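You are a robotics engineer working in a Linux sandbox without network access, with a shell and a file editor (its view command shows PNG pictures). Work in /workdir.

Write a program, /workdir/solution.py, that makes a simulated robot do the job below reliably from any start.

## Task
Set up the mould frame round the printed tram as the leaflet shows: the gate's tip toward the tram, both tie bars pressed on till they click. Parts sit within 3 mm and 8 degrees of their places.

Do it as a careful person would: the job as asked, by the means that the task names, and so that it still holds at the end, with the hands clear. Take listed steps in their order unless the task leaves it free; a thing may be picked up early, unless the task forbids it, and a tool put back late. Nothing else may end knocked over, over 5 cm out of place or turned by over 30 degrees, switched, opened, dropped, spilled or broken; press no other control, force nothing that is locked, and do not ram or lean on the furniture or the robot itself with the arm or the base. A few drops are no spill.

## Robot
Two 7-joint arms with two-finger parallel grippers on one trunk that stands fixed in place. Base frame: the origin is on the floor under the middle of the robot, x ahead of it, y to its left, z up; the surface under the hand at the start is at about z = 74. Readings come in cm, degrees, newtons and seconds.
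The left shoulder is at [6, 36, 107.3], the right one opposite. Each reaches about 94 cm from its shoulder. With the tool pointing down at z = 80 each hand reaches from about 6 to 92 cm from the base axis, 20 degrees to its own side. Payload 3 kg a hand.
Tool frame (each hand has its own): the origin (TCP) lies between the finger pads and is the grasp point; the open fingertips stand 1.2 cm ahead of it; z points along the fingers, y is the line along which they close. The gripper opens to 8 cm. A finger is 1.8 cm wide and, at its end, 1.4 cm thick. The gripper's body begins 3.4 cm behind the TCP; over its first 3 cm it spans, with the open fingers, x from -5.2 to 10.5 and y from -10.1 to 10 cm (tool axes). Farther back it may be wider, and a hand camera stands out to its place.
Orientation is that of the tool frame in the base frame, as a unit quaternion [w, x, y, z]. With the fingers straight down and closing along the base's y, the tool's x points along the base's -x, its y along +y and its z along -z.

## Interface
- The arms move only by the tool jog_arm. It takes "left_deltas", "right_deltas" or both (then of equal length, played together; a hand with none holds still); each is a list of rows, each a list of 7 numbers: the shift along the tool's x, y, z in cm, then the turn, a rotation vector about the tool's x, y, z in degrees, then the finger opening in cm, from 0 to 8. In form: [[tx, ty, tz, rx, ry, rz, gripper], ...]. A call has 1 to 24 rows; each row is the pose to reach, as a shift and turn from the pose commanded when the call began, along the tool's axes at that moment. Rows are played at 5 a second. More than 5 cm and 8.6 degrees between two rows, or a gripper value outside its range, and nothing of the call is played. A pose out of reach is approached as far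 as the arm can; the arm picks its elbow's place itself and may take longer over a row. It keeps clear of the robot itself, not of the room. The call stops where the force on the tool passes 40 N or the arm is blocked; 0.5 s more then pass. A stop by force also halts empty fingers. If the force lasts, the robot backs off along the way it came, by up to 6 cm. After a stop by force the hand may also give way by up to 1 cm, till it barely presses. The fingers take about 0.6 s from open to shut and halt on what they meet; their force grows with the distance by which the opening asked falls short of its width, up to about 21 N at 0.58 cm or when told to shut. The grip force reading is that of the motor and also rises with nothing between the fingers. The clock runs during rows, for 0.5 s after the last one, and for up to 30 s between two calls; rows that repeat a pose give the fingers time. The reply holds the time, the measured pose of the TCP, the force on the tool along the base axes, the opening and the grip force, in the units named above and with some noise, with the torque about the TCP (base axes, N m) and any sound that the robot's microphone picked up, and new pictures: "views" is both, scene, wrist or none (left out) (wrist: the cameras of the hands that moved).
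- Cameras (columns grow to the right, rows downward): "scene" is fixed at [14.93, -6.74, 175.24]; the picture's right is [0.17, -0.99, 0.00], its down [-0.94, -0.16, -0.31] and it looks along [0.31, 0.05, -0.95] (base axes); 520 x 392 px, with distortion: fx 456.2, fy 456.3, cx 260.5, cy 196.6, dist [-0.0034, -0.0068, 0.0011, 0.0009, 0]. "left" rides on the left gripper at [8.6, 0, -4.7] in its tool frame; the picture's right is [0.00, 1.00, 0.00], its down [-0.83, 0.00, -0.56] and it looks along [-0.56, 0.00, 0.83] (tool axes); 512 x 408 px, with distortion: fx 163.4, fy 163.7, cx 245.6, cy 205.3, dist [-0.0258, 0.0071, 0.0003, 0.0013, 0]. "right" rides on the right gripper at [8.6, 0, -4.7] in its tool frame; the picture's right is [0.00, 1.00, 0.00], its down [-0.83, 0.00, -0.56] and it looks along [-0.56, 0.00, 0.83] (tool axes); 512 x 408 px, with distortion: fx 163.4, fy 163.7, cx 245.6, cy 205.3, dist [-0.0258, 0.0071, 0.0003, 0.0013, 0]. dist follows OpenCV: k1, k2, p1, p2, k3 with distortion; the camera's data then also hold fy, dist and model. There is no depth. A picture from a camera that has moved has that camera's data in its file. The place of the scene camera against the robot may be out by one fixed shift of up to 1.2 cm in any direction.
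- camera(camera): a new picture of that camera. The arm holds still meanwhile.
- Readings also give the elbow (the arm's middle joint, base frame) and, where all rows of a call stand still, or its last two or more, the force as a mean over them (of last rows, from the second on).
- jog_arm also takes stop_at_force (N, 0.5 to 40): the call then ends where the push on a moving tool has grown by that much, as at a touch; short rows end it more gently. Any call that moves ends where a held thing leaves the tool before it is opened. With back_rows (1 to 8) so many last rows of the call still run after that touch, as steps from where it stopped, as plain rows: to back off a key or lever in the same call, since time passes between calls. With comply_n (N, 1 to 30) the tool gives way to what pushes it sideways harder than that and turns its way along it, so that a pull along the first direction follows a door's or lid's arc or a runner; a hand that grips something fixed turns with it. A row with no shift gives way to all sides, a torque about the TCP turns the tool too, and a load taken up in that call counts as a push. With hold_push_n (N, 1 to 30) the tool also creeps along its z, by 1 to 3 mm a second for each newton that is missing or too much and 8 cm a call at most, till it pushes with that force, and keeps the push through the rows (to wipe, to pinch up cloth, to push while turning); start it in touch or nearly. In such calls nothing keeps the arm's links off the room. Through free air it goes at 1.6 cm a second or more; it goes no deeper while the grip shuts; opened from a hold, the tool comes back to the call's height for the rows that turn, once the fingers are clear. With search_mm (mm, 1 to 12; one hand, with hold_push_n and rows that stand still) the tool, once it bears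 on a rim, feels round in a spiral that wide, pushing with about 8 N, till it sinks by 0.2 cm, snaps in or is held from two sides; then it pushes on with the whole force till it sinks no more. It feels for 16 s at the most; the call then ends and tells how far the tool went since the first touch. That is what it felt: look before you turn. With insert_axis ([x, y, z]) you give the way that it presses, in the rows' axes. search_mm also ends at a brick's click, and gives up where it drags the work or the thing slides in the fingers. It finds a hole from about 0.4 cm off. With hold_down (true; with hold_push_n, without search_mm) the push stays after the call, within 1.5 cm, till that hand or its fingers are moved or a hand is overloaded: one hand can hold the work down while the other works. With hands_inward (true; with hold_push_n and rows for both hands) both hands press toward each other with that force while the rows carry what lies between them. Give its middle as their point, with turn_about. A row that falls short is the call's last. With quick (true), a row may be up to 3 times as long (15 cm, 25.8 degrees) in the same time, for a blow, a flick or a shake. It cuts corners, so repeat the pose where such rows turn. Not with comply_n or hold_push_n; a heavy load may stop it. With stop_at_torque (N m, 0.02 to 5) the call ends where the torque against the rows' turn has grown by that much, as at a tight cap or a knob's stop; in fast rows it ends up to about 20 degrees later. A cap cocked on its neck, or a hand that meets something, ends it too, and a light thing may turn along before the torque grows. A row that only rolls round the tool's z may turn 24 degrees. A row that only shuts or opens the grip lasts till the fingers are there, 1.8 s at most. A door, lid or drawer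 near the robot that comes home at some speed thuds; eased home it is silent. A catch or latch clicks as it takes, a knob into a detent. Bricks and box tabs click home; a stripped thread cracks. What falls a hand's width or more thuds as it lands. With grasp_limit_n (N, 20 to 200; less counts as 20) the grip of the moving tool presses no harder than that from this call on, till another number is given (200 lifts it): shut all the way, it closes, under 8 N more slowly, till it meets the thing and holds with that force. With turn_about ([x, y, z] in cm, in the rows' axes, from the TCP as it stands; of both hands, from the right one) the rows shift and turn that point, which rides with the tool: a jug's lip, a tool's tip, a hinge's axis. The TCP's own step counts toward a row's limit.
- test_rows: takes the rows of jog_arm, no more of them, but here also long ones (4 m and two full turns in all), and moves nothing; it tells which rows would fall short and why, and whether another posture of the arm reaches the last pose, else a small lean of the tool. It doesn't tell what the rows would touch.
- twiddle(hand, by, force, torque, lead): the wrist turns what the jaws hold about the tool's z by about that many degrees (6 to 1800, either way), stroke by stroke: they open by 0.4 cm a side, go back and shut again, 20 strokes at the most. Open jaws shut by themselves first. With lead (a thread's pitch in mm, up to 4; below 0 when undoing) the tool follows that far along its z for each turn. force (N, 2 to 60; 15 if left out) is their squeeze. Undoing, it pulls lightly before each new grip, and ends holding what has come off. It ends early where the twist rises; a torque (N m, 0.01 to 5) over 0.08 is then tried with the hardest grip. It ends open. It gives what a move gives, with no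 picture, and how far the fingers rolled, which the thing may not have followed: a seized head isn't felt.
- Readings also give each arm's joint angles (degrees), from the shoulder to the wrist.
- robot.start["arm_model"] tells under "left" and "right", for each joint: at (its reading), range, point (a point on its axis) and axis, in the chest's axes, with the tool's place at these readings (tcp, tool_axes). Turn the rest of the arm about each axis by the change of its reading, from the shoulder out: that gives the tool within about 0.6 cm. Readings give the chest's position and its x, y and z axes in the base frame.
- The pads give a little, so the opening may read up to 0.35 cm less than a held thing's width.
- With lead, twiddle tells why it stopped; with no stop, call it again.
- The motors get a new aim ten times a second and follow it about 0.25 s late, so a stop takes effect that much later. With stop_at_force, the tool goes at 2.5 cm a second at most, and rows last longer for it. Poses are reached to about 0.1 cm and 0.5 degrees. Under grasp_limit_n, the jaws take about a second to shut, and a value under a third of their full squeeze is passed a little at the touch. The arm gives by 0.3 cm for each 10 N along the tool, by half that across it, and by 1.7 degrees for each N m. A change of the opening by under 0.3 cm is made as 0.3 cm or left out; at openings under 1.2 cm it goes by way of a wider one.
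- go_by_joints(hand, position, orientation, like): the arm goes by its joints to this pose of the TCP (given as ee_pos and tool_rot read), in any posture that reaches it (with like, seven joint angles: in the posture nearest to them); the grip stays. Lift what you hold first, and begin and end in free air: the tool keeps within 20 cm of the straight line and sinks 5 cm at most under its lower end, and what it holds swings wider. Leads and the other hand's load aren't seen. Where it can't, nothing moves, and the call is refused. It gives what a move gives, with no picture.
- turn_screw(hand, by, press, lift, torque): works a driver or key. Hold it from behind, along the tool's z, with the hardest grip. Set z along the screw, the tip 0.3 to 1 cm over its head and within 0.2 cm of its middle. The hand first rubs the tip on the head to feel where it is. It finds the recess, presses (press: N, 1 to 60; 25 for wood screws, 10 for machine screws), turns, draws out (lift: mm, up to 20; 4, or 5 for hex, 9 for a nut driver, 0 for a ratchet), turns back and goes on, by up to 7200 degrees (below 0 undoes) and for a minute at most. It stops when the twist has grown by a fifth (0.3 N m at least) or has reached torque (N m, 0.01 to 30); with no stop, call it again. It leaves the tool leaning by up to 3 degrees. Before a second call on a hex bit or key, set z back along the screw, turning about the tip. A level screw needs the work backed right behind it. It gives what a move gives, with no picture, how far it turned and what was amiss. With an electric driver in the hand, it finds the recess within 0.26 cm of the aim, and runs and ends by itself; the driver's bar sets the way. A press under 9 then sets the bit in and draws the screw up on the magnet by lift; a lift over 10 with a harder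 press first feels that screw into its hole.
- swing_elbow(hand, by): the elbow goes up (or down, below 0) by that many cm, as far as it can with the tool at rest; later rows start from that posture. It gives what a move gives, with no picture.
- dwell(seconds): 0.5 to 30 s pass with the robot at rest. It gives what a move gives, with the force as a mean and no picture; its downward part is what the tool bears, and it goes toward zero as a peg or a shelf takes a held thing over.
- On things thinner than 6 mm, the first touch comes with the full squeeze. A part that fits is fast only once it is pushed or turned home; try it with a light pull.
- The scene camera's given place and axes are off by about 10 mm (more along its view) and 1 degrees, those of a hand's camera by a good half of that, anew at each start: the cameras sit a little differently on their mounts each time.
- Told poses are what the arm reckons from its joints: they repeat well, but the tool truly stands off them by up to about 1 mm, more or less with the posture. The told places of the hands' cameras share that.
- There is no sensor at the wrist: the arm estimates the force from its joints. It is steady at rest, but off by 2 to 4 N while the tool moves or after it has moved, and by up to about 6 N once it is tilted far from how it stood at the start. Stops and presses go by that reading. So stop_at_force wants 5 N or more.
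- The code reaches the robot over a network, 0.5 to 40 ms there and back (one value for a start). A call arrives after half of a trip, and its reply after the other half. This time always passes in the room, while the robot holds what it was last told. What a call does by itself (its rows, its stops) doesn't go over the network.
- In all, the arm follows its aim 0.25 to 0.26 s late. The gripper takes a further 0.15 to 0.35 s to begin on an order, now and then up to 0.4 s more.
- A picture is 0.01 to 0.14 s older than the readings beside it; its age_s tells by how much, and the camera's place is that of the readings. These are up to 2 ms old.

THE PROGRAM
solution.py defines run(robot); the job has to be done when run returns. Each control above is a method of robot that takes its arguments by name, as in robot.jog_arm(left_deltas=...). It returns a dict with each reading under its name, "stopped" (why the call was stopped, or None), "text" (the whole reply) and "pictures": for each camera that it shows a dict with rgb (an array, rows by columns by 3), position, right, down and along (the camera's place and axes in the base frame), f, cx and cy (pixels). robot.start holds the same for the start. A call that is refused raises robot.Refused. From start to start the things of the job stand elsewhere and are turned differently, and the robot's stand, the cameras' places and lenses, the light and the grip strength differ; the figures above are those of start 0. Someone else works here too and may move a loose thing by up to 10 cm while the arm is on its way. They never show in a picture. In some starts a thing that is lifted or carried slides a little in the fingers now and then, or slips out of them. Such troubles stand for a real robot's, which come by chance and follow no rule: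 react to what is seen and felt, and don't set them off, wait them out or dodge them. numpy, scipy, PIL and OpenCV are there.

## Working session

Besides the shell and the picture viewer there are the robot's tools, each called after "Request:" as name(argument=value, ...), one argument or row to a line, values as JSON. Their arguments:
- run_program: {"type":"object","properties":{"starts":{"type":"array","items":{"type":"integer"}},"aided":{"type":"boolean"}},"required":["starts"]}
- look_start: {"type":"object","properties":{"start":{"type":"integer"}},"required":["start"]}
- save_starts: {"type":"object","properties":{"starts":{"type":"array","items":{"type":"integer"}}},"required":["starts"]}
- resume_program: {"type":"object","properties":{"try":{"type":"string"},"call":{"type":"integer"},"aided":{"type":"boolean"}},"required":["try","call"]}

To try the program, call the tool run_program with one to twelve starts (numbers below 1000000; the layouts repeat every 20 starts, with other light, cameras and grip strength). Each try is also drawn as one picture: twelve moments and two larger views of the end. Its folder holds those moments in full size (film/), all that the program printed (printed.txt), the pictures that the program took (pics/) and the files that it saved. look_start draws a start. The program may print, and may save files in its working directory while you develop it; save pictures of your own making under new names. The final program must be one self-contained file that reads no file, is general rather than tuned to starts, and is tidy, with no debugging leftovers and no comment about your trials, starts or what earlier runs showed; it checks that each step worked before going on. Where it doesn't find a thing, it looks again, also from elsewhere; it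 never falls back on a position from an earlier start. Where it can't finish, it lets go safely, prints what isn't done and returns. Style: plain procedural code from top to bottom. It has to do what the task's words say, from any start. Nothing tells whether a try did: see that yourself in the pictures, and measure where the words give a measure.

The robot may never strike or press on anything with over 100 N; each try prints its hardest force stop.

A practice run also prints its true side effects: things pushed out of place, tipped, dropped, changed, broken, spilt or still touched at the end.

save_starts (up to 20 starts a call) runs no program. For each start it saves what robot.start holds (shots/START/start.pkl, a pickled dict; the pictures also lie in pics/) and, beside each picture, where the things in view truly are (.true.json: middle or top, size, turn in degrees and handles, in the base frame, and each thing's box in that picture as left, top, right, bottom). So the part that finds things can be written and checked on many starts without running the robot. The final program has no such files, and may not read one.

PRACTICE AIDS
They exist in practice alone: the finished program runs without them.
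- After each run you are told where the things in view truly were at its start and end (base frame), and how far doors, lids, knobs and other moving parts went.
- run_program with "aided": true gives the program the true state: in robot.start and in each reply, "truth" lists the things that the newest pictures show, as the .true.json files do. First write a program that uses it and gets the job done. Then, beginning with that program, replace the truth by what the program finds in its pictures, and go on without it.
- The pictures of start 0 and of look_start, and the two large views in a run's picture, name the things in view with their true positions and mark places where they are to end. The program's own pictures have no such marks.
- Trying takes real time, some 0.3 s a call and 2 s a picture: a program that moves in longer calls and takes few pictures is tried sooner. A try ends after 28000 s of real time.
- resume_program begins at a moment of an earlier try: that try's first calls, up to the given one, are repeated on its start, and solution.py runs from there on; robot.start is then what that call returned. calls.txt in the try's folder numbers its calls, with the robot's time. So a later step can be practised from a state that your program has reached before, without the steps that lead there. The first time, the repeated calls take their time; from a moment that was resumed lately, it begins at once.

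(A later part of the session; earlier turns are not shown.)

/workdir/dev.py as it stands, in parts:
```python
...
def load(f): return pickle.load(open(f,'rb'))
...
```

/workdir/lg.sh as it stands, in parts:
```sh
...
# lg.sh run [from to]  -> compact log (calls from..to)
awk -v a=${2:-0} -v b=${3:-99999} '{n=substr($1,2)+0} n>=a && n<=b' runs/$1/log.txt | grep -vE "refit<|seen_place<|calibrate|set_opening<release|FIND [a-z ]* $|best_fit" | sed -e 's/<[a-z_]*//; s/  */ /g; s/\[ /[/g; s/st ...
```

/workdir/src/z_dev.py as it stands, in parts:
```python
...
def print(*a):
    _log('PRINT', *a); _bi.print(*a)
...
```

View /workdir/runs/014_start52/film.png

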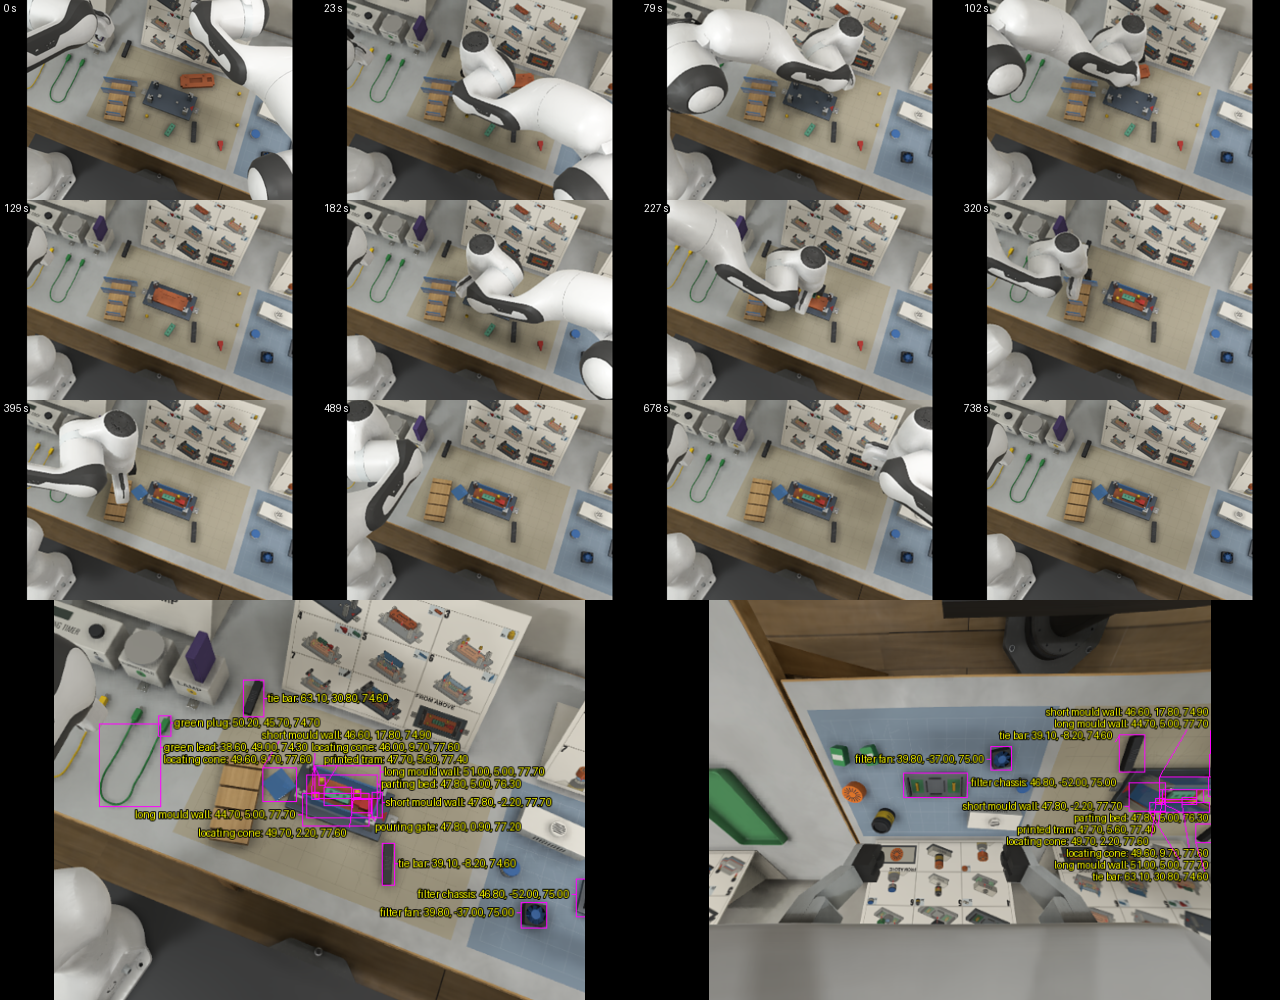

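Request:
run_program(
  starts=[41,42,47,48,49,50,51,53,54,55,56,57],
  aided=true,
)

```text
start 41: the program ran to its end; ended at 485 s after 336 calls; force stops 0; side effects: none; picture: runs/015_start41/film.png
truly, at the start (base frame, cm): parting bed middle [39.7, 8.8, 75.1], turned 15.0 degrees; printed tram middle [58.5, -16.5, 75.1], turned -91.0 degrees; pouring gate middle [39.1, -14.6, 74.9], turned -40.0 degrees; locating cone middle [69.2, -2.8, 74.8], turned -120.0 degrees; locating cone middle [54.3, -18.5, 74.8], turned -7.0 degrees; locating cone middle [42.0, -3.9, 74.8], turned 21.0 degrees; long mould wall middle [61.4, 26.9, 77.3], turned -123.0 degrees; long mould wall middle [57.6, 29.3, 77.3], turned -123.0 degrees; short mould wall middle [53.7, 31.8, 77.3], turned -123.0 degrees; short mould wall middle [49.8, 34.3, 77.3], turned -123.0 degrees; tie bar middle [40.2, 20.6, 74.6], turned 126.0 degrees; tie bar middle [58.9, -7.0, 74.6], turned 166.0 degrees; slotted block middle [55.6, 30.6, 74.9], turned -123.0 degrees; dust filter middle [51.8, -25.5, 75.0], turned 90.0 degrees; green plug middle [55.2, 50.7, 74.7], turned -90.0 degrees; filter fan middle [44.8, -32.0, 75.0], turned -78.0 degrees
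truly, at the end (base frame, cm): parting bed middle [52.8, 10.0, 76.3], turned -90.0 degrees; printed tram middle [52.8, 10.6, 77.4], turned -90.0 degrees; pouring gate middle [52.8, 5.9, 77.2], turned -90.0 degrees; locating cone middle [54.7, 7.2, 77.6], turned 165.0 degrees; locating cone middle [54.6, 14.7, 77.6], turned 45.0 degrees; locating cone middle [51.0, 14.7, 77.6], turned 29.0 degrees; long mould wall middle [55.9, 10.0, 77.7], turned -90.0 degrees; long mould wall middle [49.7, 10.0, 77.7], turned -90.0 degrees; short mould wall middle [52.8, 17.2, 77.7], turned 0.0 degrees; short mould wall middle [52.8, 2.8, 77.7], turned -180.0 degrees; tie bar middle [52.8, 17.3, 81.1], turned -90.0 degrees; tie bar middle [52.8, 2.8, 81.1], turned 90.0 degrees; green lead middle [43.5, 54.0, 74.3]; filter chassis middle [51.8, -47.0, 75.0], turned -90.0 degrees; filter fan middle [44.8, -32.0, 75.0], turned -78.0 degrees; green plug middle [55.2, 50.7, 74.7], turned -90.0 degrees
The mould frame is set up.

start 42: the program ran to its end; ended at 840 s after 583 calls; force stops 0; side effects: none; picture: runs/015_start42/film.png
truly, at the start (base frame, cm): parting bed middle [76.3, -19.8, 75.1], turned -87.0 degrees; printed tram middle [65.3, -21.3, 75.1], turned 10.0 degrees; pouring gate middle [44.5, -23.1, 74.9], turned 34.0 degrees; locating cone middle [48.8, -3.3, 74.8], turned -118.0 degrees; locating cone middle [52.6, 4.1, 74.8], turned -6.0 degrees; locating cone middle [72.7, 3.9, 74.8], turned -101.0 degrees; long mould wall middle [62.5, 17.2, 77.3], turned -100.0 degrees; long mould wall middle [58.0, 18.0, 77.3], turned -100.0 degrees; short mould wall middle [53.4, 18.8, 77.3], turned -100.0 degrees; short mould wall middle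 [48.9, 19.6, 77.3], turned -100.0 degrees; tie bar middle [86.9, 16.2, 74.6], turned -119.0 degrees; tie bar middle [71.2, 9.7, 74.6], turned 59.0 degrees; slotted block middle [55.7, 18.4, 74.9], turned -100.0 degrees; green lead middle [53.6, 39.0, 74.3]; green plug middle [65.2, 35.7, 74.7], turned -90.0 degrees; dust filter middle [61.8, -40.5, 75.0], turned 90.0 degrees
truly, at the end (base frame, cm): parting bed middle [62.8, -4.9, 76.3], turned -90.0 degrees; printed tram middle [62.8, -4.3, 77.4], turned -90.0 degrees; pouring gate middle [62.8, -9.0, 77.2], turned -90.0 degrees; locating cone middle [61.0, -0.2, 77.6], turned -115.0 degrees; locating cone middle [64.6, -0.2, 77.6], turned 29.0 degrees; locating cone middle [64.7, -7.7, 77.6], turned -42.0 degrees; long mould wall middle [65.9, -5.0, 77.7], turned -90.0 degrees; long mould wall middle [59.7, -5.0, 77.7], turned -90.0 degrees; short mould wall middle [62.8, -12.2, 77.7], turned -180.0 degrees; short mould wall middle [62.8, 2.3, 77.7], turned 0.0 degrees; tie bar middle [62.8, 2.3, 81.1], turned -90.0 degrees; tie bar middle [62.8, -12.2, 81.1], turned 90.0 degrees; filter fan middle [54.8, -47.0, 75.0], turned -78.0 degrees; green lead middle [53.6, 39.0, 74.3]; dust filter middle [61.8, -40.5, 75.0], turned 90.0 degrees; filter chassis middle [61.8, -62.0, 75.0], turned -90.0 degrees
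long wall: it does not go in
long wall: it does not go in
long wall: it does not go in
long wall: it is not where it was seen
The mould frame is set up.

start 47: the program ran to its end; ended at 300 s after 235 calls; force stops 0; side effects: none; picture: runs/015_start47/film.png
truly, at the start (base frame, cm): parting bed middle [60.2, -18.4, 75.1], turned 55.0 degrees; printed tram middle [39.9, -11.6, 75.1], turned 98.0 degrees; pouring gate middle [34.6, -36.0, 74.9], turned -53.0 degrees; locating cone middle [39.5, 9.3, 74.8], turned 107.0 degrees; locating cone middle [35.8, -0.3, 74.8], turned 83.0 degrees; locating cone middle [47.5, -24.8, 74.8], turned 146.0 degrees; long mould wall middle [58.1, 22.6, 77.3], turned -69.0 degrees; long mould wall middle [53.8, 20.9, 77.3], turned -69.0 degrees; short mould wall middle [49.5, 19.2, 77.3], turned -69.0 degrees; short mould wall middle [45.2, 17.6, 77.3], turned -69.0 degrees; tie bar middle [58.6, 3.8, 74.6], turned 172.0 degrees; tie bar middle [29.6, 8.3, 74.6], turned -167.0 degrees; slotted block middle [51.7, 20.1, 74.9], turned -69.0 degrees; green plug middle [50.2, 35.7, 74.7], turned -90.0 degrees; green lead middle [38.6, 39.0, 74.3]; green plug middle [50.2, 42.3, 74.7], turned -90.0 degrees
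truly, at the end (base frame, cm): parting bed middle [47.8, -5.0, 76.3], turned -90.0 degrees; printed tram middle [38.9, -23.1, 75.1], turned 135.0 degrees; pouring gate middle [34.6, -36.0, 74.9], turned -53.0 degrees; locating cone middle [49.7, -7.8, 77.6], turned 100.0 degrees; locating cone middle [49.6, -0.3, 77.6], turned 108.0 degrees; locating cone middle [46.0, -0.3, 77.6], turned -177.0 degrees; long mould wall middle [58.1, 22.6, 77.3], turned -69.0 degrees; long mould wall middle [53.8, 20.9, 77.3], turned -69.0 degrees; short mould wall middle [49.5, 19.2, 77.3], turned -69.0 degrees; short mould wall middle [45.2, 17.6, 77.3], turned -69.0 degrees; tie bar middle [58.6, 3.8, 74.6], turned 172.0 degrees; tie bar middle [29.6, 8.3, 74.6], turned -167.0 degrees; dust filter middle [46.8, -40.5, 75.0], turned 90.0 degrees; filter fan middle [39.8, -47.0, 75.0], turned -78.0 degrees; yellow lead middle [38.6, 54.0, 74.3]; green lead middle [38.6, 39.0, 74.3]
tram: the arm fell short of its aim
tram: the arm fell short of its aim
tram: the arm fell short of its aim
tram: the arm fell short of its aim
tram: the arm fell short of its aim
tram: the arm fell short of its aim
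tram: the arm fell short of its aim
tram: the arm fell short of its aim
withdrawing: the arm fell short of its aim
withdrawing: the arm fell short of its aim
withdrawing: the arm fell short of its aim
Not done: tram, gate, long wall, long wall, short wall, short wall, tie bar, tie bar

start 48: the program ran to its end; ended at 564 s after 413 calls; force stops 0; side effects: none; picture: runs/015_start48/film.png
truly, at the start (base frame, cm): parting bed middle [58.0, -17.6, 75.1], turned 89.0 degrees; printed tram middle [41.2, -16.7, 75.1], turned 74.0 degrees; pouring gate middle [29.5, -6.2, 74.9], turned -87.0 degrees; locating cone middle [41.3, 2.8, 74.8], turned -39.0 degrees; locating cone middle [28.7, -0.7, 74.8], turned -62.0 degrees; locating cone middle [29.9, -15.8, 74.8], turned -132.0 degrees; long mould wall middle [60.8, 26.6, 77.3], turned -68.0 degrees; long mould wall middle [56.5, 25.0, 77.3], turned -69.0 degrees; short mould wall middle [52.3, 23.3, 77.3], turned -69.0 degrees; short mould wall middle [48.0, 21.6, 77.3], turned -69.0 degrees; tie bar middle [33.8, 0.8, 74.6], turned 169.0 degrees; tie bar middle [34.6, 33.5, 74.6], turned -43.0 degrees; green plug middle [50.2, 40.7, 74.7], turned -90.0 degrees; green plug middle [50.2, 47.3, 74.7], turned -90.0 degrees; slotted block middle [54.4, 24.1, 74.9], turned -69.0 degrees; yellow plug middle [50.2, 55.7, 74.7], turned -90.0 degrees
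truly, at the end (base frame, cm): parting bed middle [47.8, 0.0, 76.3], turned -90.0 degrees; printed tram middle [47.8, 0.6, 77.4], turned 90.0 degrees; pouring gate middle [47.7, -4.1, 77.2], turned -90.0 degrees; locating cone middle [49.6, -2.8, 77.6], turned -138.0 degrees; locating cone middle [49.6, 4.7, 77.6], turned -89.0 degrees; locating cone middle [46.0, 4.7, 77.6], turned -133.0 degrees; long mould wall middle [44.7, 0.0, 77.7], turned -90.0 degrees; long mould wall middle [51.0, 0.0, 77.7], turned -90.0 degrees; short mould wall middle [47.8, 7.2, 77.7], turned 180.0 degrees; short mould wall middle [47.8, -7.2, 77.7], turned 180.0 degrees; tie bar middle [33.8, 0.8, 74.6], turned 169.0 degrees; tie bar middle [34.6, 33.5, 74.6], turned -43.0 degrees; filter fan middle [39.8, -42.0, 75.0], turned -78.0 degrees; green lead middle [38.6, 44.0, 74.3]; yellow lead middle [38.6, 59.0, 74.3]; filter chassis middle [46.8, -57.0, 75.0], turned -90.0 degrees
tie bar: the hand met something on its way down
tie bar: the hand met something on its way down
tie bar: the arm fell short of its aim
tie bar: the arm fell short of its aim
tie bar: the arm fell short of its aim
tie bar: the arm fell short of its aim
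tie bar: the arm fell short of its aim
tie bar: the arm fell short of its aim
tie bar: the arm fell short of its aim
Not done: tie bar, tie bar

start 49: the program ran to its end; ended at 553 s after 388 calls; force stops 0; side effects: none; picture: runs/015_start49/film.png
truly, at the start (base frame, cm): parting bed middle [61.8, -7.7, 75.1], turned 81.0 degrees; printed tram middle [51.6, -22.3, 75.1], turned 9.0 degrees; pouring gate middle [66.6, 13.9, 74.9], turned 173.0 degrees; locating cone middle [35.1, 0.5, 74.8], turned 87.0 degrees; locating cone middle [45.6, -1.9, 74.8], turned 104.0 degrees; locating cone middle [38.6, -12.2, 74.8], turned -52.0 degrees; long mould wall middle [55.9, 25.6, 77.3], turned -91.0 degrees; long mould wall middle [51.3, 25.7, 77.3], turned -91.0 degrees; short mould wall middle [46.7, 25.8, 77.3], turned -91.0 degrees; short mould wall middle [42.1, 25.9, 77.3], turned -91.0 degrees; tie bar middle [45.2, 13.1, 74.6], turned 171.0 degrees; tie bar middle [44.8, 35.5, 74.6], turned -170.0 degrees; slotted block middle [49.0, 25.7, 74.9], turned -91.0 degrees; green plug middle [55.2, 45.7, 74.7], turned -90.0 degrees; dust filter middle [51.8, -30.5, 75.0], turned 90.0 degrees; green plug middle [55.2, 52.3, 74.7], turned -90.0 degrees
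truly, at the end (base frame, cm): parting bed middle [52.8, 5.0, 76.3], turned -90.0 degrees; printed tram middle [52.8, 5.6, 77.4], turned 90.0 degrees; pouring gate middle [52.7, 0.9, 77.2], turned -90.0 degrees; locating cone middle [54.6, 9.7, 77.6], turned 90.0 degrees; locating cone middle [54.7, 2.2, 77.6], turned 70.0 degrees; locating cone middle [51.0, 9.7, 77.6], turned -40.0 degrees; long mould wall middle [49.7, 5.0, 77.7], turned -90.0 degrees; long mould wall middle [55.9, 5.0, 77.7], turned -90.0 degrees; short mould wall middle [52.8, 12.2, 77.7], turned 0.0 degrees; short mould wall middle [52.8, -2.2, 77.7], turned 0.0 degrees; tie bar middle [52.8, 12.3, 81.1], turned -90.0 degrees; tie bar middle [52.8, -2.2, 81.1], turned -90.0 degrees; green lead middle [43.6, 49.0, 74.3]; filter fan middle [44.8, -37.0, 75.0], turned -78.0 degrees; filter chassis middle [51.8, -52.0, 75.0], turned -90.0 degrees; green plug middle [55.2, 45.7, 74.7], turned -90.0 degrees
The mould frame is set up.

start 50: the program ran to its end; ended at 565 s after 394 calls; force stops 1, the hardest at 40 N; side effects: none; picture: runs/015_start50/film.png
truly, at the start (base frame, cm): parting bed middle [66.5, -13.5, 75.1], turned 78.0 degrees; printed tram middle [36.3, 0.7, 75.1], turned -134.0 degrees; pouring gate middle [40.5, -28.3, 74.9], turned 99.0 degrees; locating cone middle [44.8, -14.5, 74.8], turned 25.0 degrees; locating cone middle [38.9, -33.3, 74.8], turned -77.0 degrees; locating cone middle [39.1, -16.0, 74.8], turned -161.0 degrees; long mould wall middle [51.4, 17.8, 77.3], turned -75.0 degrees; long mould wall middle [47.0, 16.5, 77.3], turned -75.0 degrees; short mould wall middle [42.5, 15.3, 77.3], turned -75.0 degrees; short mould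 wall middle [38.1, 14.1, 77.3], turned -75.0 degrees; tie bar middle [58.8, 21.8, 74.6], turned -21.0 degrees; tie bar middle [45.7, 2.8, 74.6], turned 2.0 degrees; slotted block middle [44.7, 15.9, 74.9], turned -75.0 degrees; green plug middle [55.2, 35.7, 74.7], turned -90.0 degrees; green lead middle [43.6, 39.0, 74.3]; green plug middle [55.2, 42.3, 74.7], turned -90.0 degrees
truly, at the end (base frame, cm): parting bed middle [52.8, -5.0, 76.3], turned -90.0 degrees; printed tram middle [52.7, -4.3, 77.4], turned -90.0 degrees; pouring gate middle [52.8, -9.0, 77.2], turned -90.0 degrees; locating cone middle [54.6, -7.7, 77.6], turned -62.0 degrees; locating cone middle [54.6, -0.3, 77.6], turned -76.0 degrees; locating cone middle [51.0, -0.3, 77.6], turned -139.0 degrees; long mould wall middle [49.7, -4.9, 77.7], turned -90.0 degrees; long mould wall middle [56.0, -5.0, 77.7], turned -90.0 degrees; short mould wall middle [52.8, 2.2, 77.7], turned -180.0 degrees; short mould wall middle [52.8, -12.2, 77.7], turned -180.0 degrees; tie bar middle [52.8, -12.2, 81.1], turned 90.0 degrees; tie bar middle [52.8, 2.3, 81.1], turned 90.0 degrees; filter fan middle [44.8, -47.0, 75.0], turned -78.0 degrees; green lead middle [43.6, 39.0, 74.3]; dust filter middle [51.8, -40.5, 75.0], turned 90.0 degrees; filter chassis middle [51.8, -62.0, 75.0], turned -90.0 degrees
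bed: it slipped out of the fingers
The mould frame is set up.

start 51: the program ran to its end; ended at 567 s after 406 calls; force stops 0; side effects: none; picture: runs/015_start51/film.png
truly, at the start (base frame, cm): parting bed middle [71.9, -3.6, 75.1], turned -78.0 degrees; printed tram middle [49.4, -0.1, 75.1], turned 144.0 degrees; pouring gate middle [47.5, -15.2, 74.9], turned 48.0 degrees; locating cone middle [55.5, -16.1, 74.8], turned -81.0 degrees; locating cone middle [60.9, -23.9, 74.8], turned 52.0 degrees; locating cone middle [45.2, -9.6, 74.8], turned 91.0 degrees; long mould wall middle [71.8, 18.7, 77.3], turned -90.0 degrees; long mould wall middle [67.2, 18.7, 77.3], turned -90.0 degrees; short mould wall middle [62.6, 18.7, 77.3], turned -90.0 degrees; short mould wall middle [58.0, 18.7, 77.3], turned -90.0 degrees; tie bar middle [65.3, 32.1, 74.6], turned 79.0 degrees; tie bar middle [47.2, 12.2, 74.6], turned 0.0 degrees; slotted block middle [64.9, 18.7, 74.9], turned -90.0 degrees; green plug middle [60.2, 40.7, 74.7], turned -90.0 degrees; green lead middle [48.6, 44.0, 74.3]; green plug middle [60.2, 47.3, 74.7], turned -90.0 degrees
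truly, at the end (base frame, cm): parting bed middle [57.8, 0.0, 76.3], turned -90.0 degrees; printed tram middle [57.8, 0.7, 77.4], turned 90.0 degrees; pouring gate middle [57.7, -4.0, 77.2], turned -90.0 degrees; locating cone middle [59.6, 4.7, 77.6], turned -96.0 degrees; locating cone middle [56.0, 4.8, 77.6], turned 81.0 degrees; locating cone middle [59.6, -2.8, 77.6], turned 97.0 degrees; long mould wall middle [54.7, 0.0, 77.7], turned -90.0 degrees; long mould wall middle [60.9, 0.0, 77.7], turned -90.0 degrees; short mould wall middle [57.8, 7.2, 77.7], turned 0.0 degrees; short mould wall middle [57.8, -7.2, 77.7], turned -180.0 degrees; tie bar middle [57.8, 7.3, 81.1], turned 90.0 degrees; tie bar middle [57.8, -7.2, 81.1], turned 90.0 degrees; green lead middle [48.6, 44.0, 74.3]; filter fan middle [49.8, -42.0, 75.0], turned -78.0 degrees; yellow lead middle [48.6, 59.0, 74.3]; filter chassis middle [56.8, -57.0, 75.0], turned -90.0 degrees
tie bar: it does not go in
The mould frame is set up.

start 53: the program ran to its end; ended at 501 s after 360 calls; force stops 0; side effects: none; picture: runs/015_start53/film.png
truly, at the start (base frame, cm): parting bed middle [63.4, -26.3, 75.1], turned 24.0 degrees; printed tram middle [48.6, 0.3, 75.1], turned -170.0 degrees; pouring gate middle [40.1, -13.5, 74.9], turned 104.0 degrees; locating cone middle [66.1, -17.3, 74.8], turned -110.0 degrees; locating cone middle [48.7, -12.1, 74.8], turned -27.0 degrees; locating cone middle [54.1, -13.0, 74.8], turned 125.0 degrees; long mould wall middle [61.5, 25.8, 77.3], turned -81.0 degrees; long mould wall middle [56.9, 25.1, 77.3], turned -81.0 degrees; short mould wall middle [52.4, 24.4, 77.3], turned -81.0 degrees; short mould wall middle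 [47.8, 23.7, 77.3], turned -81.0 degrees; tie bar middle [68.2, 10.2, 74.6], turned -143.0 degrees; tie bar middle [39.2, 28.0, 74.6], turned -129.0 degrees; dust filter middle [56.8, -35.5, 75.0], turned 90.0 degrees; filter housing middle [66.8, -41.5, 76.0], turned -95.0 degrees; filter fan middle [49.8, -42.0, 75.0], turned -78.0 degrees; slotted block middle [54.6, 24.7, 74.9], turned -81.0 degrees
truly, at the end (base frame, cm): parting bed middle [57.8, 0.0, 76.3], turned -90.0 degrees; printed tram middle [57.8, 0.6, 77.4], turned -90.0 degrees; pouring gate middle [57.8, -3.9, 77.2], turned -90.0 degrees; locating cone middle [59.6, 4.7, 77.6], turned -80.0 degrees; locating cone middle [56.0, 4.8, 77.6], turned -9.0 degrees; locating cone middle [59.7, -2.8, 77.6], turned 153.0 degrees; long mould wall middle [54.7, 0.0, 77.7], turned -90.0 degrees; long mould wall middle [60.9, 0.0, 77.7], turned -90.0 degrees; short mould wall middle [57.8, 7.3, 77.7], turned 1.0 degrees; short mould wall middle [57.8, -7.2, 77.7], turned 180.0 degrees; tie bar middle [57.8, 7.2, 81.0], turned 90.0 degrees; tie bar middle [57.8, -7.2, 81.1], turned -90.0 degrees; green lead middle [48.6, 44.0, 74.3]; filter fan middle [49.8, -42.0, 75.0], turned -78.0 degrees; filter chassis middle [56.8, -57.0, 75.0], turned -90.0 degrees; dust filter middle [56.8, -35.5, 75.0], turned 90.0 degrees
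The mould frame is set up.

start 54: the program ran to its end; ended at 552 s after 399 calls; force stops 0; side effects: none; picture: runs/015_start54/film.png
truly, at the start (base frame, cm): parting bed middle [56.0, -11.1, 75.1], turned 90.0 degrees; printed tram middle [34.4, 8.9, 75.1], turned -24.0 degrees; pouring gate middle [45.9, 3.7, 74.9], turned -119.0 degrees; locating cone middle [43.3, -4.3, 74.8], turned 162.0 degrees; locating cone middle [66.0, 0.4, 74.8], turned 131.0 degrees; locating cone middle [37.1, -2.6, 74.8], turned -55.0 degrees; long mould wall middle [54.1, 34.7, 77.3], turned -61.0 degrees; long mould wall middle [50.1, 32.5, 77.3], turned -61.0 degrees; short mould wall middle [46.0, 30.3, 77.3], turned -61.0 degrees; short mould wall middle [42.0, 28.1, 77.3], turned -61.0 degrees; tie bar middle [41.2, 15.1, 74.6], turned 18.0 degrees; tie bar middle [61.6, 29.4, 74.6], turned -18.0 degrees; slotted block middle [48.0, 31.4, 74.9], turned -61.0 degrees; dust filter middle [51.8, -25.5, 75.0], turned 90.0 degrees; filter fan middle [44.8, -32.0, 75.0], turned -78.0 degrees; filter housing middle [61.8, -31.5, 76.0], turned -95.0 degrees
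truly, at the end (base frame, cm): parting bed middle [52.8, 10.0, 76.3], turned -90.0 degrees; printed tram middle [52.8, 10.6, 77.4], turned -90.0 degrees; pouring gate middle [52.8, 6.0, 77.2], turned -90.0 degrees; locating cone middle [51.0, 14.7, 77.6], turned 162.0 degrees; locating cone middle [54.7, 7.2, 77.6], turned 108.0 degrees; locating cone middle [54.6, 14.7, 77.6], turned -62.0 degrees; long mould wall middle [49.7, 10.0, 77.7], turned -90.0 degrees; long mould wall middle [55.9, 10.0, 77.7], turned -90.0 degrees; short mould wall middle [52.8, 17.3, 77.7], turned 0.0 degrees; short mould wall middle [52.8, 2.8, 77.7], turned 0.0 degrees; tie bar middle [52.8, 17.3, 81.1], turned 90.0 degrees; tie bar middle [52.8, 2.8, 81.1], turned 90.0 degrees; green lead middle [43.5, 54.0, 74.3]; filter chassis middle [51.8, -47.0, 75.0], turned -90.0 degrees; filter fan middle [44.8, -32.0, 75.0], turned -78.0 degrees; green plug middle [55.2, 50.7, 74.7], turned -90.0 degrees
tie bar: it does not go in
The mould frame is set up.

start 55: the program ran to its end; ended at 749 s after 465 calls; force stops 0; side effects: none; picture: runs/015_start55/film.png
truly, at the start (base frame, cm): parting bed middle [52.4, -24.8, 75.1], turned 94.0 degrees; printed tram middle [48.6, 1.8, 75.1], turned -133.0 degrees; pouring gate middle [47.3, -4.5, 74.9], turned -26.0 degrees; locating cone middle [59.6, 15.8, 74.8], turned 22.0 degrees; locating cone middle [51.8, -9.3, 74.8], turned 158.0 degrees; locating cone middle [41.9, -19.5, 74.8], turned 87.0 degrees; long mould wall middle [66.0, 25.2, 77.3], turned -89.0 degrees; long mould wall middle [61.4, 25.2, 77.3], turned -89.0 degrees; short mould wall middle [56.8, 25.1, 77.3], turned -89.0 degrees;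 short mould wall middle [52.2, 25.0, 77.3], turned -89.0 degrees; tie bar middle [66.9, -4.4, 74.6], turned -3.0 degrees; tie bar middle [47.6, 15.2, 74.6], turned 8.0 degrees; dust filter middle [56.8, -35.5, 75.0], turned 90.0 degrees; slotted block middle [59.1, 25.1, 74.9], turned -89.0 degrees; green lead middle [48.6, 44.0, 74.3]; filter fan middle [49.8, -42.0, 75.0], turned -78.0 degrees
truly, at the end (base frame, cm): parting bed middle [57.8, 0.0, 76.3], turned -90.0 degrees; printed tram middle [57.8, 0.6, 77.4], turned -90.0 degrees; pouring gate middle [57.7, -4.0, 77.2], turned -89.0 degrees; locating cone middle [59.7, 4.6, 77.9], turned -8.0 degrees; locating cone middle [59.6, -2.8, 77.6], turned 145.0 degrees; locating cone middle [56.0, 4.8, 77.6], turned 119.0 degrees; long mould wall middle [54.7, 0.0, 77.7], turned -90.0 degrees; long mould wall middle [47.3, 3.1, 74.9], turned -169.0 degrees; short mould wall middle [57.8, 7.2, 77.7], turned 0.0 degrees; short mould wall middle [57.8, -7.2, 77.7], turned 0.0 degrees; tie bar middle [57.8, 7.3, 81.1], turned 90.0 degrees; tie bar middle [57.8, -7.2, 81.1], turned 90.0 degrees; green lead middle [48.6, 44.0, 74.3]; filter fan middle [49.8, -42.0, 75.0], turned -78.0 degrees; filter chassis middle [56.8, -57.0, 75.0], turned -90.0 degrees; dust filter middle [56.8, -35.5, 75.0], turned 90.0 degrees
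long wall: it does not go in
tie bar: it lies otherwise than it seemed to
The mould frame is set up.

start 56: the program ran to its end; ended at 558 s after 455 calls; force stops 0; side effects: none; picture: runs/015_start56/film.png
truly, at the start (base frame, cm): parting bed middle [61.2, -18.7, 75.1], turned 112.0 degrees; printed tram middle [47.6, -11.1, 75.1], turned 0.0 degrees; pouring gate middle [61.9, 0.2, 74.9], turned 159.0 degrees; locating cone middle [45.9, -22.5, 74.8], turned 124.0 degrees; locating cone middle [66.4, 8.1, 74.8], turned 60.0 degrees; locating cone middle [38.5, -17.8, 74.8], turned 74.0 degrees; long mould wall middle [48.5, 30.2, 77.3], turned -72.0 degrees; long mould wall middle [44.1, 28.8, 77.3], turned -72.0 degrees; short mould wall middle [39.7, 27.3, 77.3], turned -72.0 degrees; short mould wall middle [35.3, 25.9, 77.3], turned -72.0 degrees; tie bar middle [62.5, 24.5, 74.6], turned -148.0 degrees; tie bar middle [43.7, 0.0, 74.6], turned 129.0 degrees; filter housing middle [61.8, -36.5, 76.0], turned -95.0 degrees; green plug middle [55.2, 45.7, 74.7], turned -90.0 degrees; slotted block middle [41.9, 28.1, 74.9], turned -72.0 degrees; mould leaflet middle [85.1, -3.7, 87.3], turned -83.0 degrees
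truly, at the end (base frame, cm): parting bed middle [52.8, 5.0, 76.3], turned -90.0 degrees; printed tram middle [47.6, -11.1, 75.1], turned 0.0 degrees; pouring gate middle [61.9, 0.2, 74.9], turned 159.0 degrees; locating cone middle [54.6, 9.7, 77.6], turned 102.0 degrees; locating cone middle [54.2, 2.1, 77.9], turned -32.0 degrees; locating cone middle [51.1, 9.7, 77.6], turned 90.0 degrees; long mould wall middle [48.5, 30.2, 77.3], turned -72.0 degrees; long mould wall middle [44.1, 28.8, 77.3], turned -72.0 degrees; short mould wall middle [39.7, 27.3, 77.3], turned -72.0 degrees; short mould wall middle [35.3, 25.9, 77.3], turned -72.0 degrees; tie bar middle [62.5, 24.5, 74.6], turned -148.0 degrees; tie bar middle [43.7, 0.0, 74.6], turned 129.0 degrees; green lead middle [43.6, 49.0, 74.3]; filter fan middle [44.8, -37.0, 75.0], turned -78.0 degrees; filter chassis middle [51.8, -52.0, 75.0], turned -90.0 degrees; yellow lead middle [43.5, 64.0, 74.3]
cone: it does not sit in its place
cone: it is not to be seen
cone: it is not to be seen
cone: it is not to be seen
cone: it is not to be seen
cone: it is not to be seen
cone: it is not to be seen
cone: it is not to be seen
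cone: it is not to be seen
Not done: cone, tram, gate, long wall, long wall, short wall, short wall, tie bar, tie bar

start 57: the program ran to its end; ended at 506 s after 362 calls; force stops 0; side effects: none; picture: runs/015_start57/film.png
truly, at the start (base frame, cm): parting bed middle [63.8, -8.0, 75.1], turned 117.0 degrees; printed tram middle [40.9, -18.6, 75.1], turned 49.0 degrees; pouring gate middle [53.7, -23.5, 74.9], turned -143.0 degrees; locating cone middle [38.3, -31.5, 74.8], turned 121.0 degrees; locating cone middle [43.2, -26.5, 74.8], turned -117.0 degrees; locating cone middle [49.8, -34.2, 74.8], turned 106.0 degrees; long mould wall middle [60.4, 19.6, 77.3], turned -88.0 degrees; long mould wall middle [55.8, 19.4, 77.3], turned -88.0 degrees; short mould wall middle [51.2, 19.2, 77.3], turned -88.0 degrees; short mould wall middle [46.6, 19.0, 77.3], turned -88.0 degrees; tie bar middle [63.2, 4.4, 74.6], turned 72.0 degrees; tie bar middle [42.7, 2.7, 74.6], turned -126.0 degrees; filter housing middle [61.8, -46.5, 76.0], turned -95.0 degrees; dust filter middle [51.8, -40.5, 75.0], turned 90.0 degrees; slotted block middle [53.5, 19.3, 74.9], turned -88.0 degrees; green plug middle [55.2, 35.7, 74.7], turned -90.0 degrees
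truly, at the end (base frame, cm): parting bed middle [52.8, -5.0, 76.3], turned -90.0 degrees; printed tram middle [52.9, -4.4, 77.4], turned 90.0 degrees; pouring gate middle [52.9, -9.0, 77.2], turned -90.0 degrees; locating cone middle [54.6, -0.3, 77.6], turned 107.0 degrees; locating cone middle [51.0, -0.3, 77.6], turned -88.0 degrees; locating cone middle [54.7, -7.8, 77.6], turned 120.0 degrees; long mould wall middle [49.7, -5.0, 77.7], turned -90.0 degrees; long mould wall middle [55.9, -5.0, 77.7], turned -90.0 degrees; short mould wall middle [52.8, -12.2, 77.7], turned 180.0 degrees; short mould wall middle [52.8, 2.2, 77.7], turned 0.0 degrees; tie bar middle [52.8, -12.2, 81.1], turned -90.0 degrees; tie bar middle [52.8, 2.3, 81.1], turned -90.0 degrees; filter fan middle [44.8, -47.0, 75.0], turned -78.0 degrees; green lead middle [43.6, 39.0, 74.3]; dust filter middle [51.8, -40.5, 75.0], turned 90.0 degrees; filter chassis middle [51.8, -62.0, 75.0], turned -90.0 degrees
The mould frame is set up.
```

```bash
cd /workdir; grep -n -B14 -m1 "fell short" runs/015_start47/log.txt | grep -vE "refit<|REFIT" | sed -e 's/  */ /g' | cut -c1-200; n=$(grep -m1 "fell short" runs/015_start47/log.txt | cut -d' ' -f1 | tr -d '#'); for k in $((n-7)) $((n-5)) $((n-4)) $((n-3)) $((n-2)) $n; do awk -v k="#$k" '$1==k{p=1;print $1,$2;next} /^#/{p=0} p' runs/015_start47/raw.txt | grep -vE "force|torque|grip_w|chest" | tr '\n' ' ' | cut -c1-700; echo; done
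```

```text
138-#172 come_down<pick FIND tram (39.95 -11.61 74.00|98.6 t0.5)0.90 
139-#174 creep<lower jog r stop_a=8 (39.97 -11.55 75.89|-171.2 t20.2) miss [0.01 0.05 0.01] F [0.1 0. 2.2] w6.55 
143-#176 set_opening<pick jog r (39.95 -11.57 75.89|-171.3 t19.9) miss [-0.01 0.03 0.01] F [0.8 0.7 1.1] w5.14 
144-#177 set_down<fill OPEN_SPOT (39.00 -23.00 74.00|135.0 t0.0) 
145-#181 creep<set_down jog r stop_a=6 (38.90 -23.02 76.46|-135.1 t20.0) miss [-0.1 -0.02 0.86] F [0.8 2.9 1.8] w5.14 ['right hand out of reach, approached as far as the arm can: row 5 (row 5: joint 3
146-#182 set_opening<release jog r (38.89 -23.02 76.44|-135.0 t19.7) miss [-0.11 -0.02 0.84] F [0.1 1.4 1.5] w6.54 
147-#185 move<travel jog r (38.91 -23.01 97.64|-135.0 t19.6) miss [ 0.02 0.01 -2.36] F [ 1.2 0.9 -0.3] w6.54 ['right hand out of reach, approached as far as the arm can: row 5 (row 5: joint 6, 7 at it
148-#186 move<travel jog r (38.90 -23.02 97.79|-134.8 t20.2) miss [ 0.01 -0. -2.21] F [ 0. 0.4 -1. ] w6.54 ['right hand out of reach, approached as far as the arm can: row 1 (row 1: joint 6, 7 at its 
149-#187 move<travel jog r (38.93 -23.04 97.95|-134.9 t20.2) miss [ 0.04 -0.02 -2.05] F [ 0.6 -0.1 -1. ] w6.54 ['right hand out of reach, approached as far as the arm can: row 1 (row 1: joint 6, 7 at 
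150:#187 fill<run PRINT tram: the arm fell short of its aim
#180 jog_arm left_ee_pos: [36.04, 47.98, 104.1] left_tool_rot: [-0.001, 0.0, 1.0, 0.002] left_joint angles: [-58.0, -47.5, 34.7, 158.4, 27.2, 66.0, -44.6] left_elbow: [0.09, 17.6, 133.61] right_ee_pos: [39.01, -22.95, 78.39] right_tool_rot: [0.16, -0.376, 0.91, 0.067] right_joint angles: [-142.7, -24.7, 149.3, 164.5, -47.4, -32.7, 11.9] right_elbow: [24.21, -27.41, 133.1] right joints allow a turn about the tool's z of: [110.0, -220.0] 

#182 jog_arm left_ee_pos: [36.03, 47.97, 104.1] left_tool_rot: [-0.001, 0.0, 1.0, 0.002] left_joint angles: [-58.0, -47.5, 34.7, 158.4, 27.2, 66.0, -44.6] left_elbow: [0.09, 17.6, 133.61] right_ee_pos: [38.89, -23.02, 76.44] right_tool_rot: [0.158, -0.377, 0.91, 0.066] right_joint angles: [-154.8, -26.9, 163.5, 164.9, -35.0, -32.8, -0.2] right_elbow: [26.3, -28.98, 131.91] right joints allow a turn about the tool's z of: [110.0, -210.0] 

#183 jog_arm left_ee_pos: [36.05, 47.95, 104.09] left_tool_rot: [-0.001, 0.0, 1.0, 0.002] left_joint angles: [-57.9, -47.5, 34.8, 158.4, 27.2, 66.0, -44.6] left_elbow: [-0.01, 17.6, 133.58] right_ee_pos: [38.87, -23.03, 84.25] right_tool_rot: [0.158, -0.377, 0.91, 0.066] right_joint angles: [-156.6, -6.9, 156.8, 164.7, -71.7, -17.2, 28.8] right_elbow: [17.7, -34.49, 137.79] right joints allow a turn about the tool's z of: [90.0, -250.0] 

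#184 jog_arm left_ee_pos: [36.02, 47.97, 104.1] left_tool_rot: [-0.001, 0.0, 1.0, 0.002] left_joint angles: [-58.0, -47.5, 34.7, 158.4, 27.2, 66.0, -44.6] left_elbow: [0.11, 17.58, 133.61] right_ee_pos: [38.89, -23.01, 83.43] right_tool_rot: [0.157, -0.377, 0.91, 0.066] right_joint angles: [-153.8, -8.8, 155.1, 165.6, -64.9, -18.8, 22.8] right_elbow: [18.52, -33.7, 137.41] right joints allow a turn about the tool's z of: [100.0, -250.0] 

#185 jog_arm left_ee_pos: [36.05, 47.97, 104.14] left_tool_rot: [-0.001, 0.0, 1.0, 0.002] left_joint angles: [-58.0, -47.5, 34.7, 158.4, 27.1, 66.1, -44.6] left_elbow: [0.11, 17.58, 133.61] right_ee_pos: [38.91, -23.01, 97.64] right_tool_rot: [0.157, -0.377, 0.91, 0.066] right_joint angles: [-18.8, -9.2, 26.4, 143.0, -149.9, -33.0, 119.2] right_elbow: [9.28, -33.3, 139.7] right hand out of reach, approached as far as the arm can: row 5 (row 5: joint 6, 7 at its end (1 is at the shoulder); short by 2.4 cm and 0.0 degrees) right joints allow a turn about the tool's z of: [0.0, -340.0] 

#187 jog_arm left_ee_pos: [36.05, 47.97, 104.14] left_tool_rot: [-0.001, 0.0, 1.0, 0.002] left_joint angles: [-58.0, -47.5, 34.7, 158.4, 27.1, 66.1, -44.6] left_elbow: [0.11, 17.58, 133.61] right_ee_pos: [38.93, -23.04, 97.95] right_tool_rot: [0.163, -0.377, 0.909, 0.065] right_joint angles: [-18.6, -10.0, 25.8, 143.4, -148.9, -33.0, 117.9] right_elbow: [8.89, -33.2, 139.69] right hand out of reach, approached as far as the arm can: row 1 (row 1: joint 6, 7 at its end (1 is at the shoulder); short by 2.1 cm and 1.0 degrees) right joints allow a turn about the tool's z of: [0.0, -340.0] 
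```

```bash
cd /workdir && grep -E "CHOOSE tie|PRINT|lower" runs/015_start48/log.txt | tail -16 | sed -e 's/  */ /g' | cut -c1-200; n=$(grep -m1 "fell short" runs/015_start48/log.txt | cut -d' ' -f1 | tr -d '#'); for k in $((n-4)) $((n-3)) $((n-2)) $n; do awk -v k="#$k" '$1==k{p=1;print $1,$2;next} /^#/{p=0} p' runs/015_start48/raw.txt | grep -vE "force|torque|grip_w|chest" | tr '\n' ' ' | cut -c1-700; echo; done; python -c "
import pickle;s=pickle.load(open('shots/0/start.pkl','rb'));print(s['arm_model']['left'])"
```

```text
#307 fill<run PRINT tie bar: the hand met something on its way down
#315 fill<run CHOOSE tie bar (34.66 33.40 74.11|47.2 t0.6) left cost 1.7 grip (-2.00 0.00 1.35|-0.0 t0.0) open 3.2 
#318 fill<run PRINT tie bar: the arm fell short of its aim
#325 fill<run CHOOSE tie bar (34.67 33.37 74.02|47.1 t0.7) left cost 1.7 grip (-2.00 0.00 1.35|-0.0 t0.0) open 3.2 
#328 fill<run PRINT tie bar: the arm fell short of its aim
#366 fill<run CHOOSE tie bar (34.60 33.28 74.23|47.0 t0.7) left cost 1.7 grip (-2.00 0.00 1.35|-0.0 t0.0) open 3.2 
#370 fill<run PRINT tie bar: the arm fell short of its aim
#377 fill<run CHOOSE tie bar (34.66 33.37 74.13|47.0 t0.8) left cost 1.7 grip (-2.00 0.00 1.35|-0.0 t0.0) open 3.2 
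#380 fill<run PRINT tie bar: the arm fell short of its aim
#387 fill<run CHOOSE tie bar (34.68 33.37 74.10|47.0 t0.9) left cost 1.7 grip (-2.00 0.00 1.35|-0.0 t0.0) open 3.2 
#390 fill<run PRINT tie bar: the arm fell short of its aim
#397 fill<run CHOOSE tie bar (34.65 33.36 74.09|47.0 t1.0) left cost 1.7 grip (-2.00 0.00 1.35|-0.0 t0.0) open 3.2 
#400 fill<run PRINT tie bar: the arm fell short of its aim
#407 fill<run CHOOSE tie bar (34.67 33.35 74.05|47.0 t1.1) left cost 1.7 grip (-2.00 0.00 1.35|-0.0 t0.0) open 3.2 
#410 fill<run PRINT tie bar: the arm fell short of its aim
#413 run<run PRINT Not done: tie bar, tie bar
#314 jog_arm left_ee_pos: [35.95, 41.3, 100.01] left_tool_rot: [0.0, 0.001, 1.0, 0.001] left_joint angles: [-135.7, 64.3, 125.7, 162.5, -49.3, 75.2, 29.5] left_elbow: [-8.21, 59.2, 125.32] right_ee_pos: [36.04, -47.99, 104.07] right_tool_rot: [-0.003, 0.0, 1.0, 0.001] right_joint angles: [-55.3, -45.9, 32.2, 158.4, 24.9, 65.2, -42.8] right_elbow: [-0.51, -18.81, 134.3] left joints allow a turn about the tool's z of: [250.0, -110.0] 

#315 camera 

#316 jog_arm left_ee_pos: [33.77, 33.54, 88.41] left_tool_rot: [0.001, 0.82, 0.573, -0.001] left_joint angles: [-131.4, 38.1, 119.4, 173.7, -54.0, 41.4, -70.0] left_elbow: [0.6, 53.0, 134.69] left hand out of reach, approached as far as the arm can: row 15 (row 15: the arm would meet the robot's body; short by 0.9 cm and 7.0 degrees) right_ee_pos: [36.02, -48.02, 104.08] right_tool_rot: [-0.003, 0.0, 1.0, 0.001] right_joint angles: [-55.3, -45.9, 32.2, 158.4, 24.9, 65.2, -42.8] right_elbow: [-0.51, -18.81, 134.3] left joints allow a turn about the tool's z of: [0.0, -190.0] 

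#318 jog_arm left_ee_pos: [33.78, 33.54, 88.4] left_tool_rot: [0.002, 0.819, 0.573, -0.001] left_joint angles: [-131.4, 38.1, 119.4, 173.8, -54.0, 41.3, -69.8] left_elbow: [0.6, 53.0, 134.69] left hand out of reach, approached as far as the arm can: row 1 (row 1: the arm would meet the robot's body; short by 1.0 cm and 8.0 degrees) right_ee_pos: [36.03, -48.0, 104.08] right_tool_rot: [-0.003, 0.0, 1.0, 0.001] right_joint angles: [-55.3, -45.9, 32.2, 158.4, 24.9, 65.2, -42.8] right_elbow: [-0.51, -18.81, 134.3] left joints allow a turn about the tool's z of: [0.0, -190.0] 

{'at': [7.71, -9.1, 5.64, 137.9, 1.17, 51.15, 12.62], 'range': [[-164.0, 164.0], [-99.0, 99.0], [-164.0, 164.0], [6.0, 174.0], [-164.0, 164.0], [-33.0, 179.0], [-209.0, 119.0]], 'point': [[6.0, 36.0, 0.0], [6.0, 36.0, 0.0], [1.05, 36.67, 31.2], [8.97, 34.78, 32.5], [43.18, 26.99, 14.85], [43.18, 26.99, 14.85], [51.77, 25.07, 4.15]], 'axis': [[0.0, 0.0, -1.0], [0.1341, 0.991, 0.0], [0.1568, -0.0212, -0.9874], [0.2297, 0.9732, 0.0155], [-0.7603, 0.1694, 0.6271], [0.2172, 0.9761, -0.0003], [-0.0001, 0.0003, 1.0]], 'slides': [False, False, False, False, False, False, False], 'tcp': [51.77, 25.07, -5.85], 'tool_axes': [[-1.0, -0.0013, -0.0001], [-0.0013, 1.0, -0.0003], [0.0001, -0.0003, -1.0]]}
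```

```bash
cd /workdir && f(){ awk -v a=$2 -v b=$3 '{n=substr($1,2)+0} n>=a && n<=b' runs/$1/log.txt | grep -vE "refit<|REFIT|FIND|seen_place<|set_opening|creep<line_up|creep<lower" | sed -e 's/<[a-z_]*//; s/  */ /g; s/\[ /[/g; s/stop_a=/saf/; s/it sank and bears again.*/SANK/' | cut -c1-150; }; grep -n "PRINT" runs/015_start56/log.txt | head -1;  grep -E "CHOOSE|PRINT" runs/015_start55/log.txt | cut -c1-100 | tr '\n' ';' | sed 's/fill<run//g;s/CHOOSE//g;s/grip[^;]*//g'; echo; n=$(grep -m1 PRINT runs/015_start56/log.txt | cut -d' ' -f1 | tr -d '#'); f 015_start56 $((n-26)) $n
```

```text
125:#149 fill<run PRINT cone: it does not sit in its place
#54   bed (52.53 -24.85 73.99|93.9 t0.2) right cost 0.9 ;#79   cone (42.02 -19.50 74.00|-2.6 t0.1) right cost 0.2 ;#101   cone (59.64 15.80 74.03|-3.4 t0.1) left cost 3.0 ;#125   cone (51.71 -9.34 74.02|-0.5 t0.1) right cost 6.1 ;#151   tram (48.59 1.69 73.89|46.8 t0.5) right cost 3.5 ;#173   tram (51.09 -19.01 74.07|45.9 t0.2) right cost 0.1 ;#194   gate (48.32 -4.92 74.05|-25.8 t0.2) left cost 1.2 ;#218   long wall (61.56 25.16 74.80|90.7 t0.0) left cost 1.5 ;#257  PRINT long wall: it does not go in;#271   long wall (61.45 25.50 74.80|90.8 t0.0) left cost 1.5 ;#312   long wall (66.06 25.37 74.80|90.8 t0.0) left cost 1.7 ;#336   short wall (52.21 25.11 74.80|90.9 t0.0) left cost 1.6 ;#360   short wall (56.81 25.24 74.80|91.0 t0.0) left cost 1.7 ;#383   tie bar (47.66 15.35 74.07|98.3 t0.2) left cost 0.3 ;#405   tie bar (67.08 -4.34 73.95|86.6 t0.7) right cost 12.9 ;#410  PRINT tie bar: it lies otherwise than it seemed to;#417   tie bar (68.43 -4.77 73.98|68.3 t0.5) left cost 7.3 ;#440   tie bar (47.12 14.82 74.05|90.4 t0.2) left cost 0.2 ;#465 run<run PRINT The mould frame is set up.;
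#136 line_up HAND fit56 cone v41 H0 0.28 [-0.01 -0.05 -0. ] H1 0.40 [-0.01 0.96 0. ] SLID [-0.01 0.96 0. ]
#139 line_up HAND fit59 cone v42 H0 0.19 [-0. -0.02 -0. ] H1 0.33 [-0.01 0.74 -0. ] SLID [-0.01 0.74 -0. ]
#142 creep jog l saf8 (54.50 2.15 79.68|105.0 t0.6) miss [-0.04 -0.01 -0.02] F [0.8 2.1 -1.3] w1.30 
#145 in_place fit64 cone v43 (54.41 2.28 76.85|-90.1 t0.3) d [-0.11 0.09 -0.02 -0.32 -0.13 -0. ] s0.50
#145 put_in IN_PLACE cone False 
#147 in_place fit67 cone v44 (54.51 2.05 76.88|-90.1 t0.2) d [-0.03 -0.14 0.01 -0.2 -0.13 -0. ] s0.42
#147 put_in IN_PLACE cone False 
#149 in_place fit70 cone v45 (54.47 2.07 76.84|-90.1 t0.3) d [-0.08 -0.09 -0.01 -0.19 0.17 0. ] s0.32
#149 put_in IN_PLACE cone False 
#149 fill PRINT cone: it does not sit in its place
```

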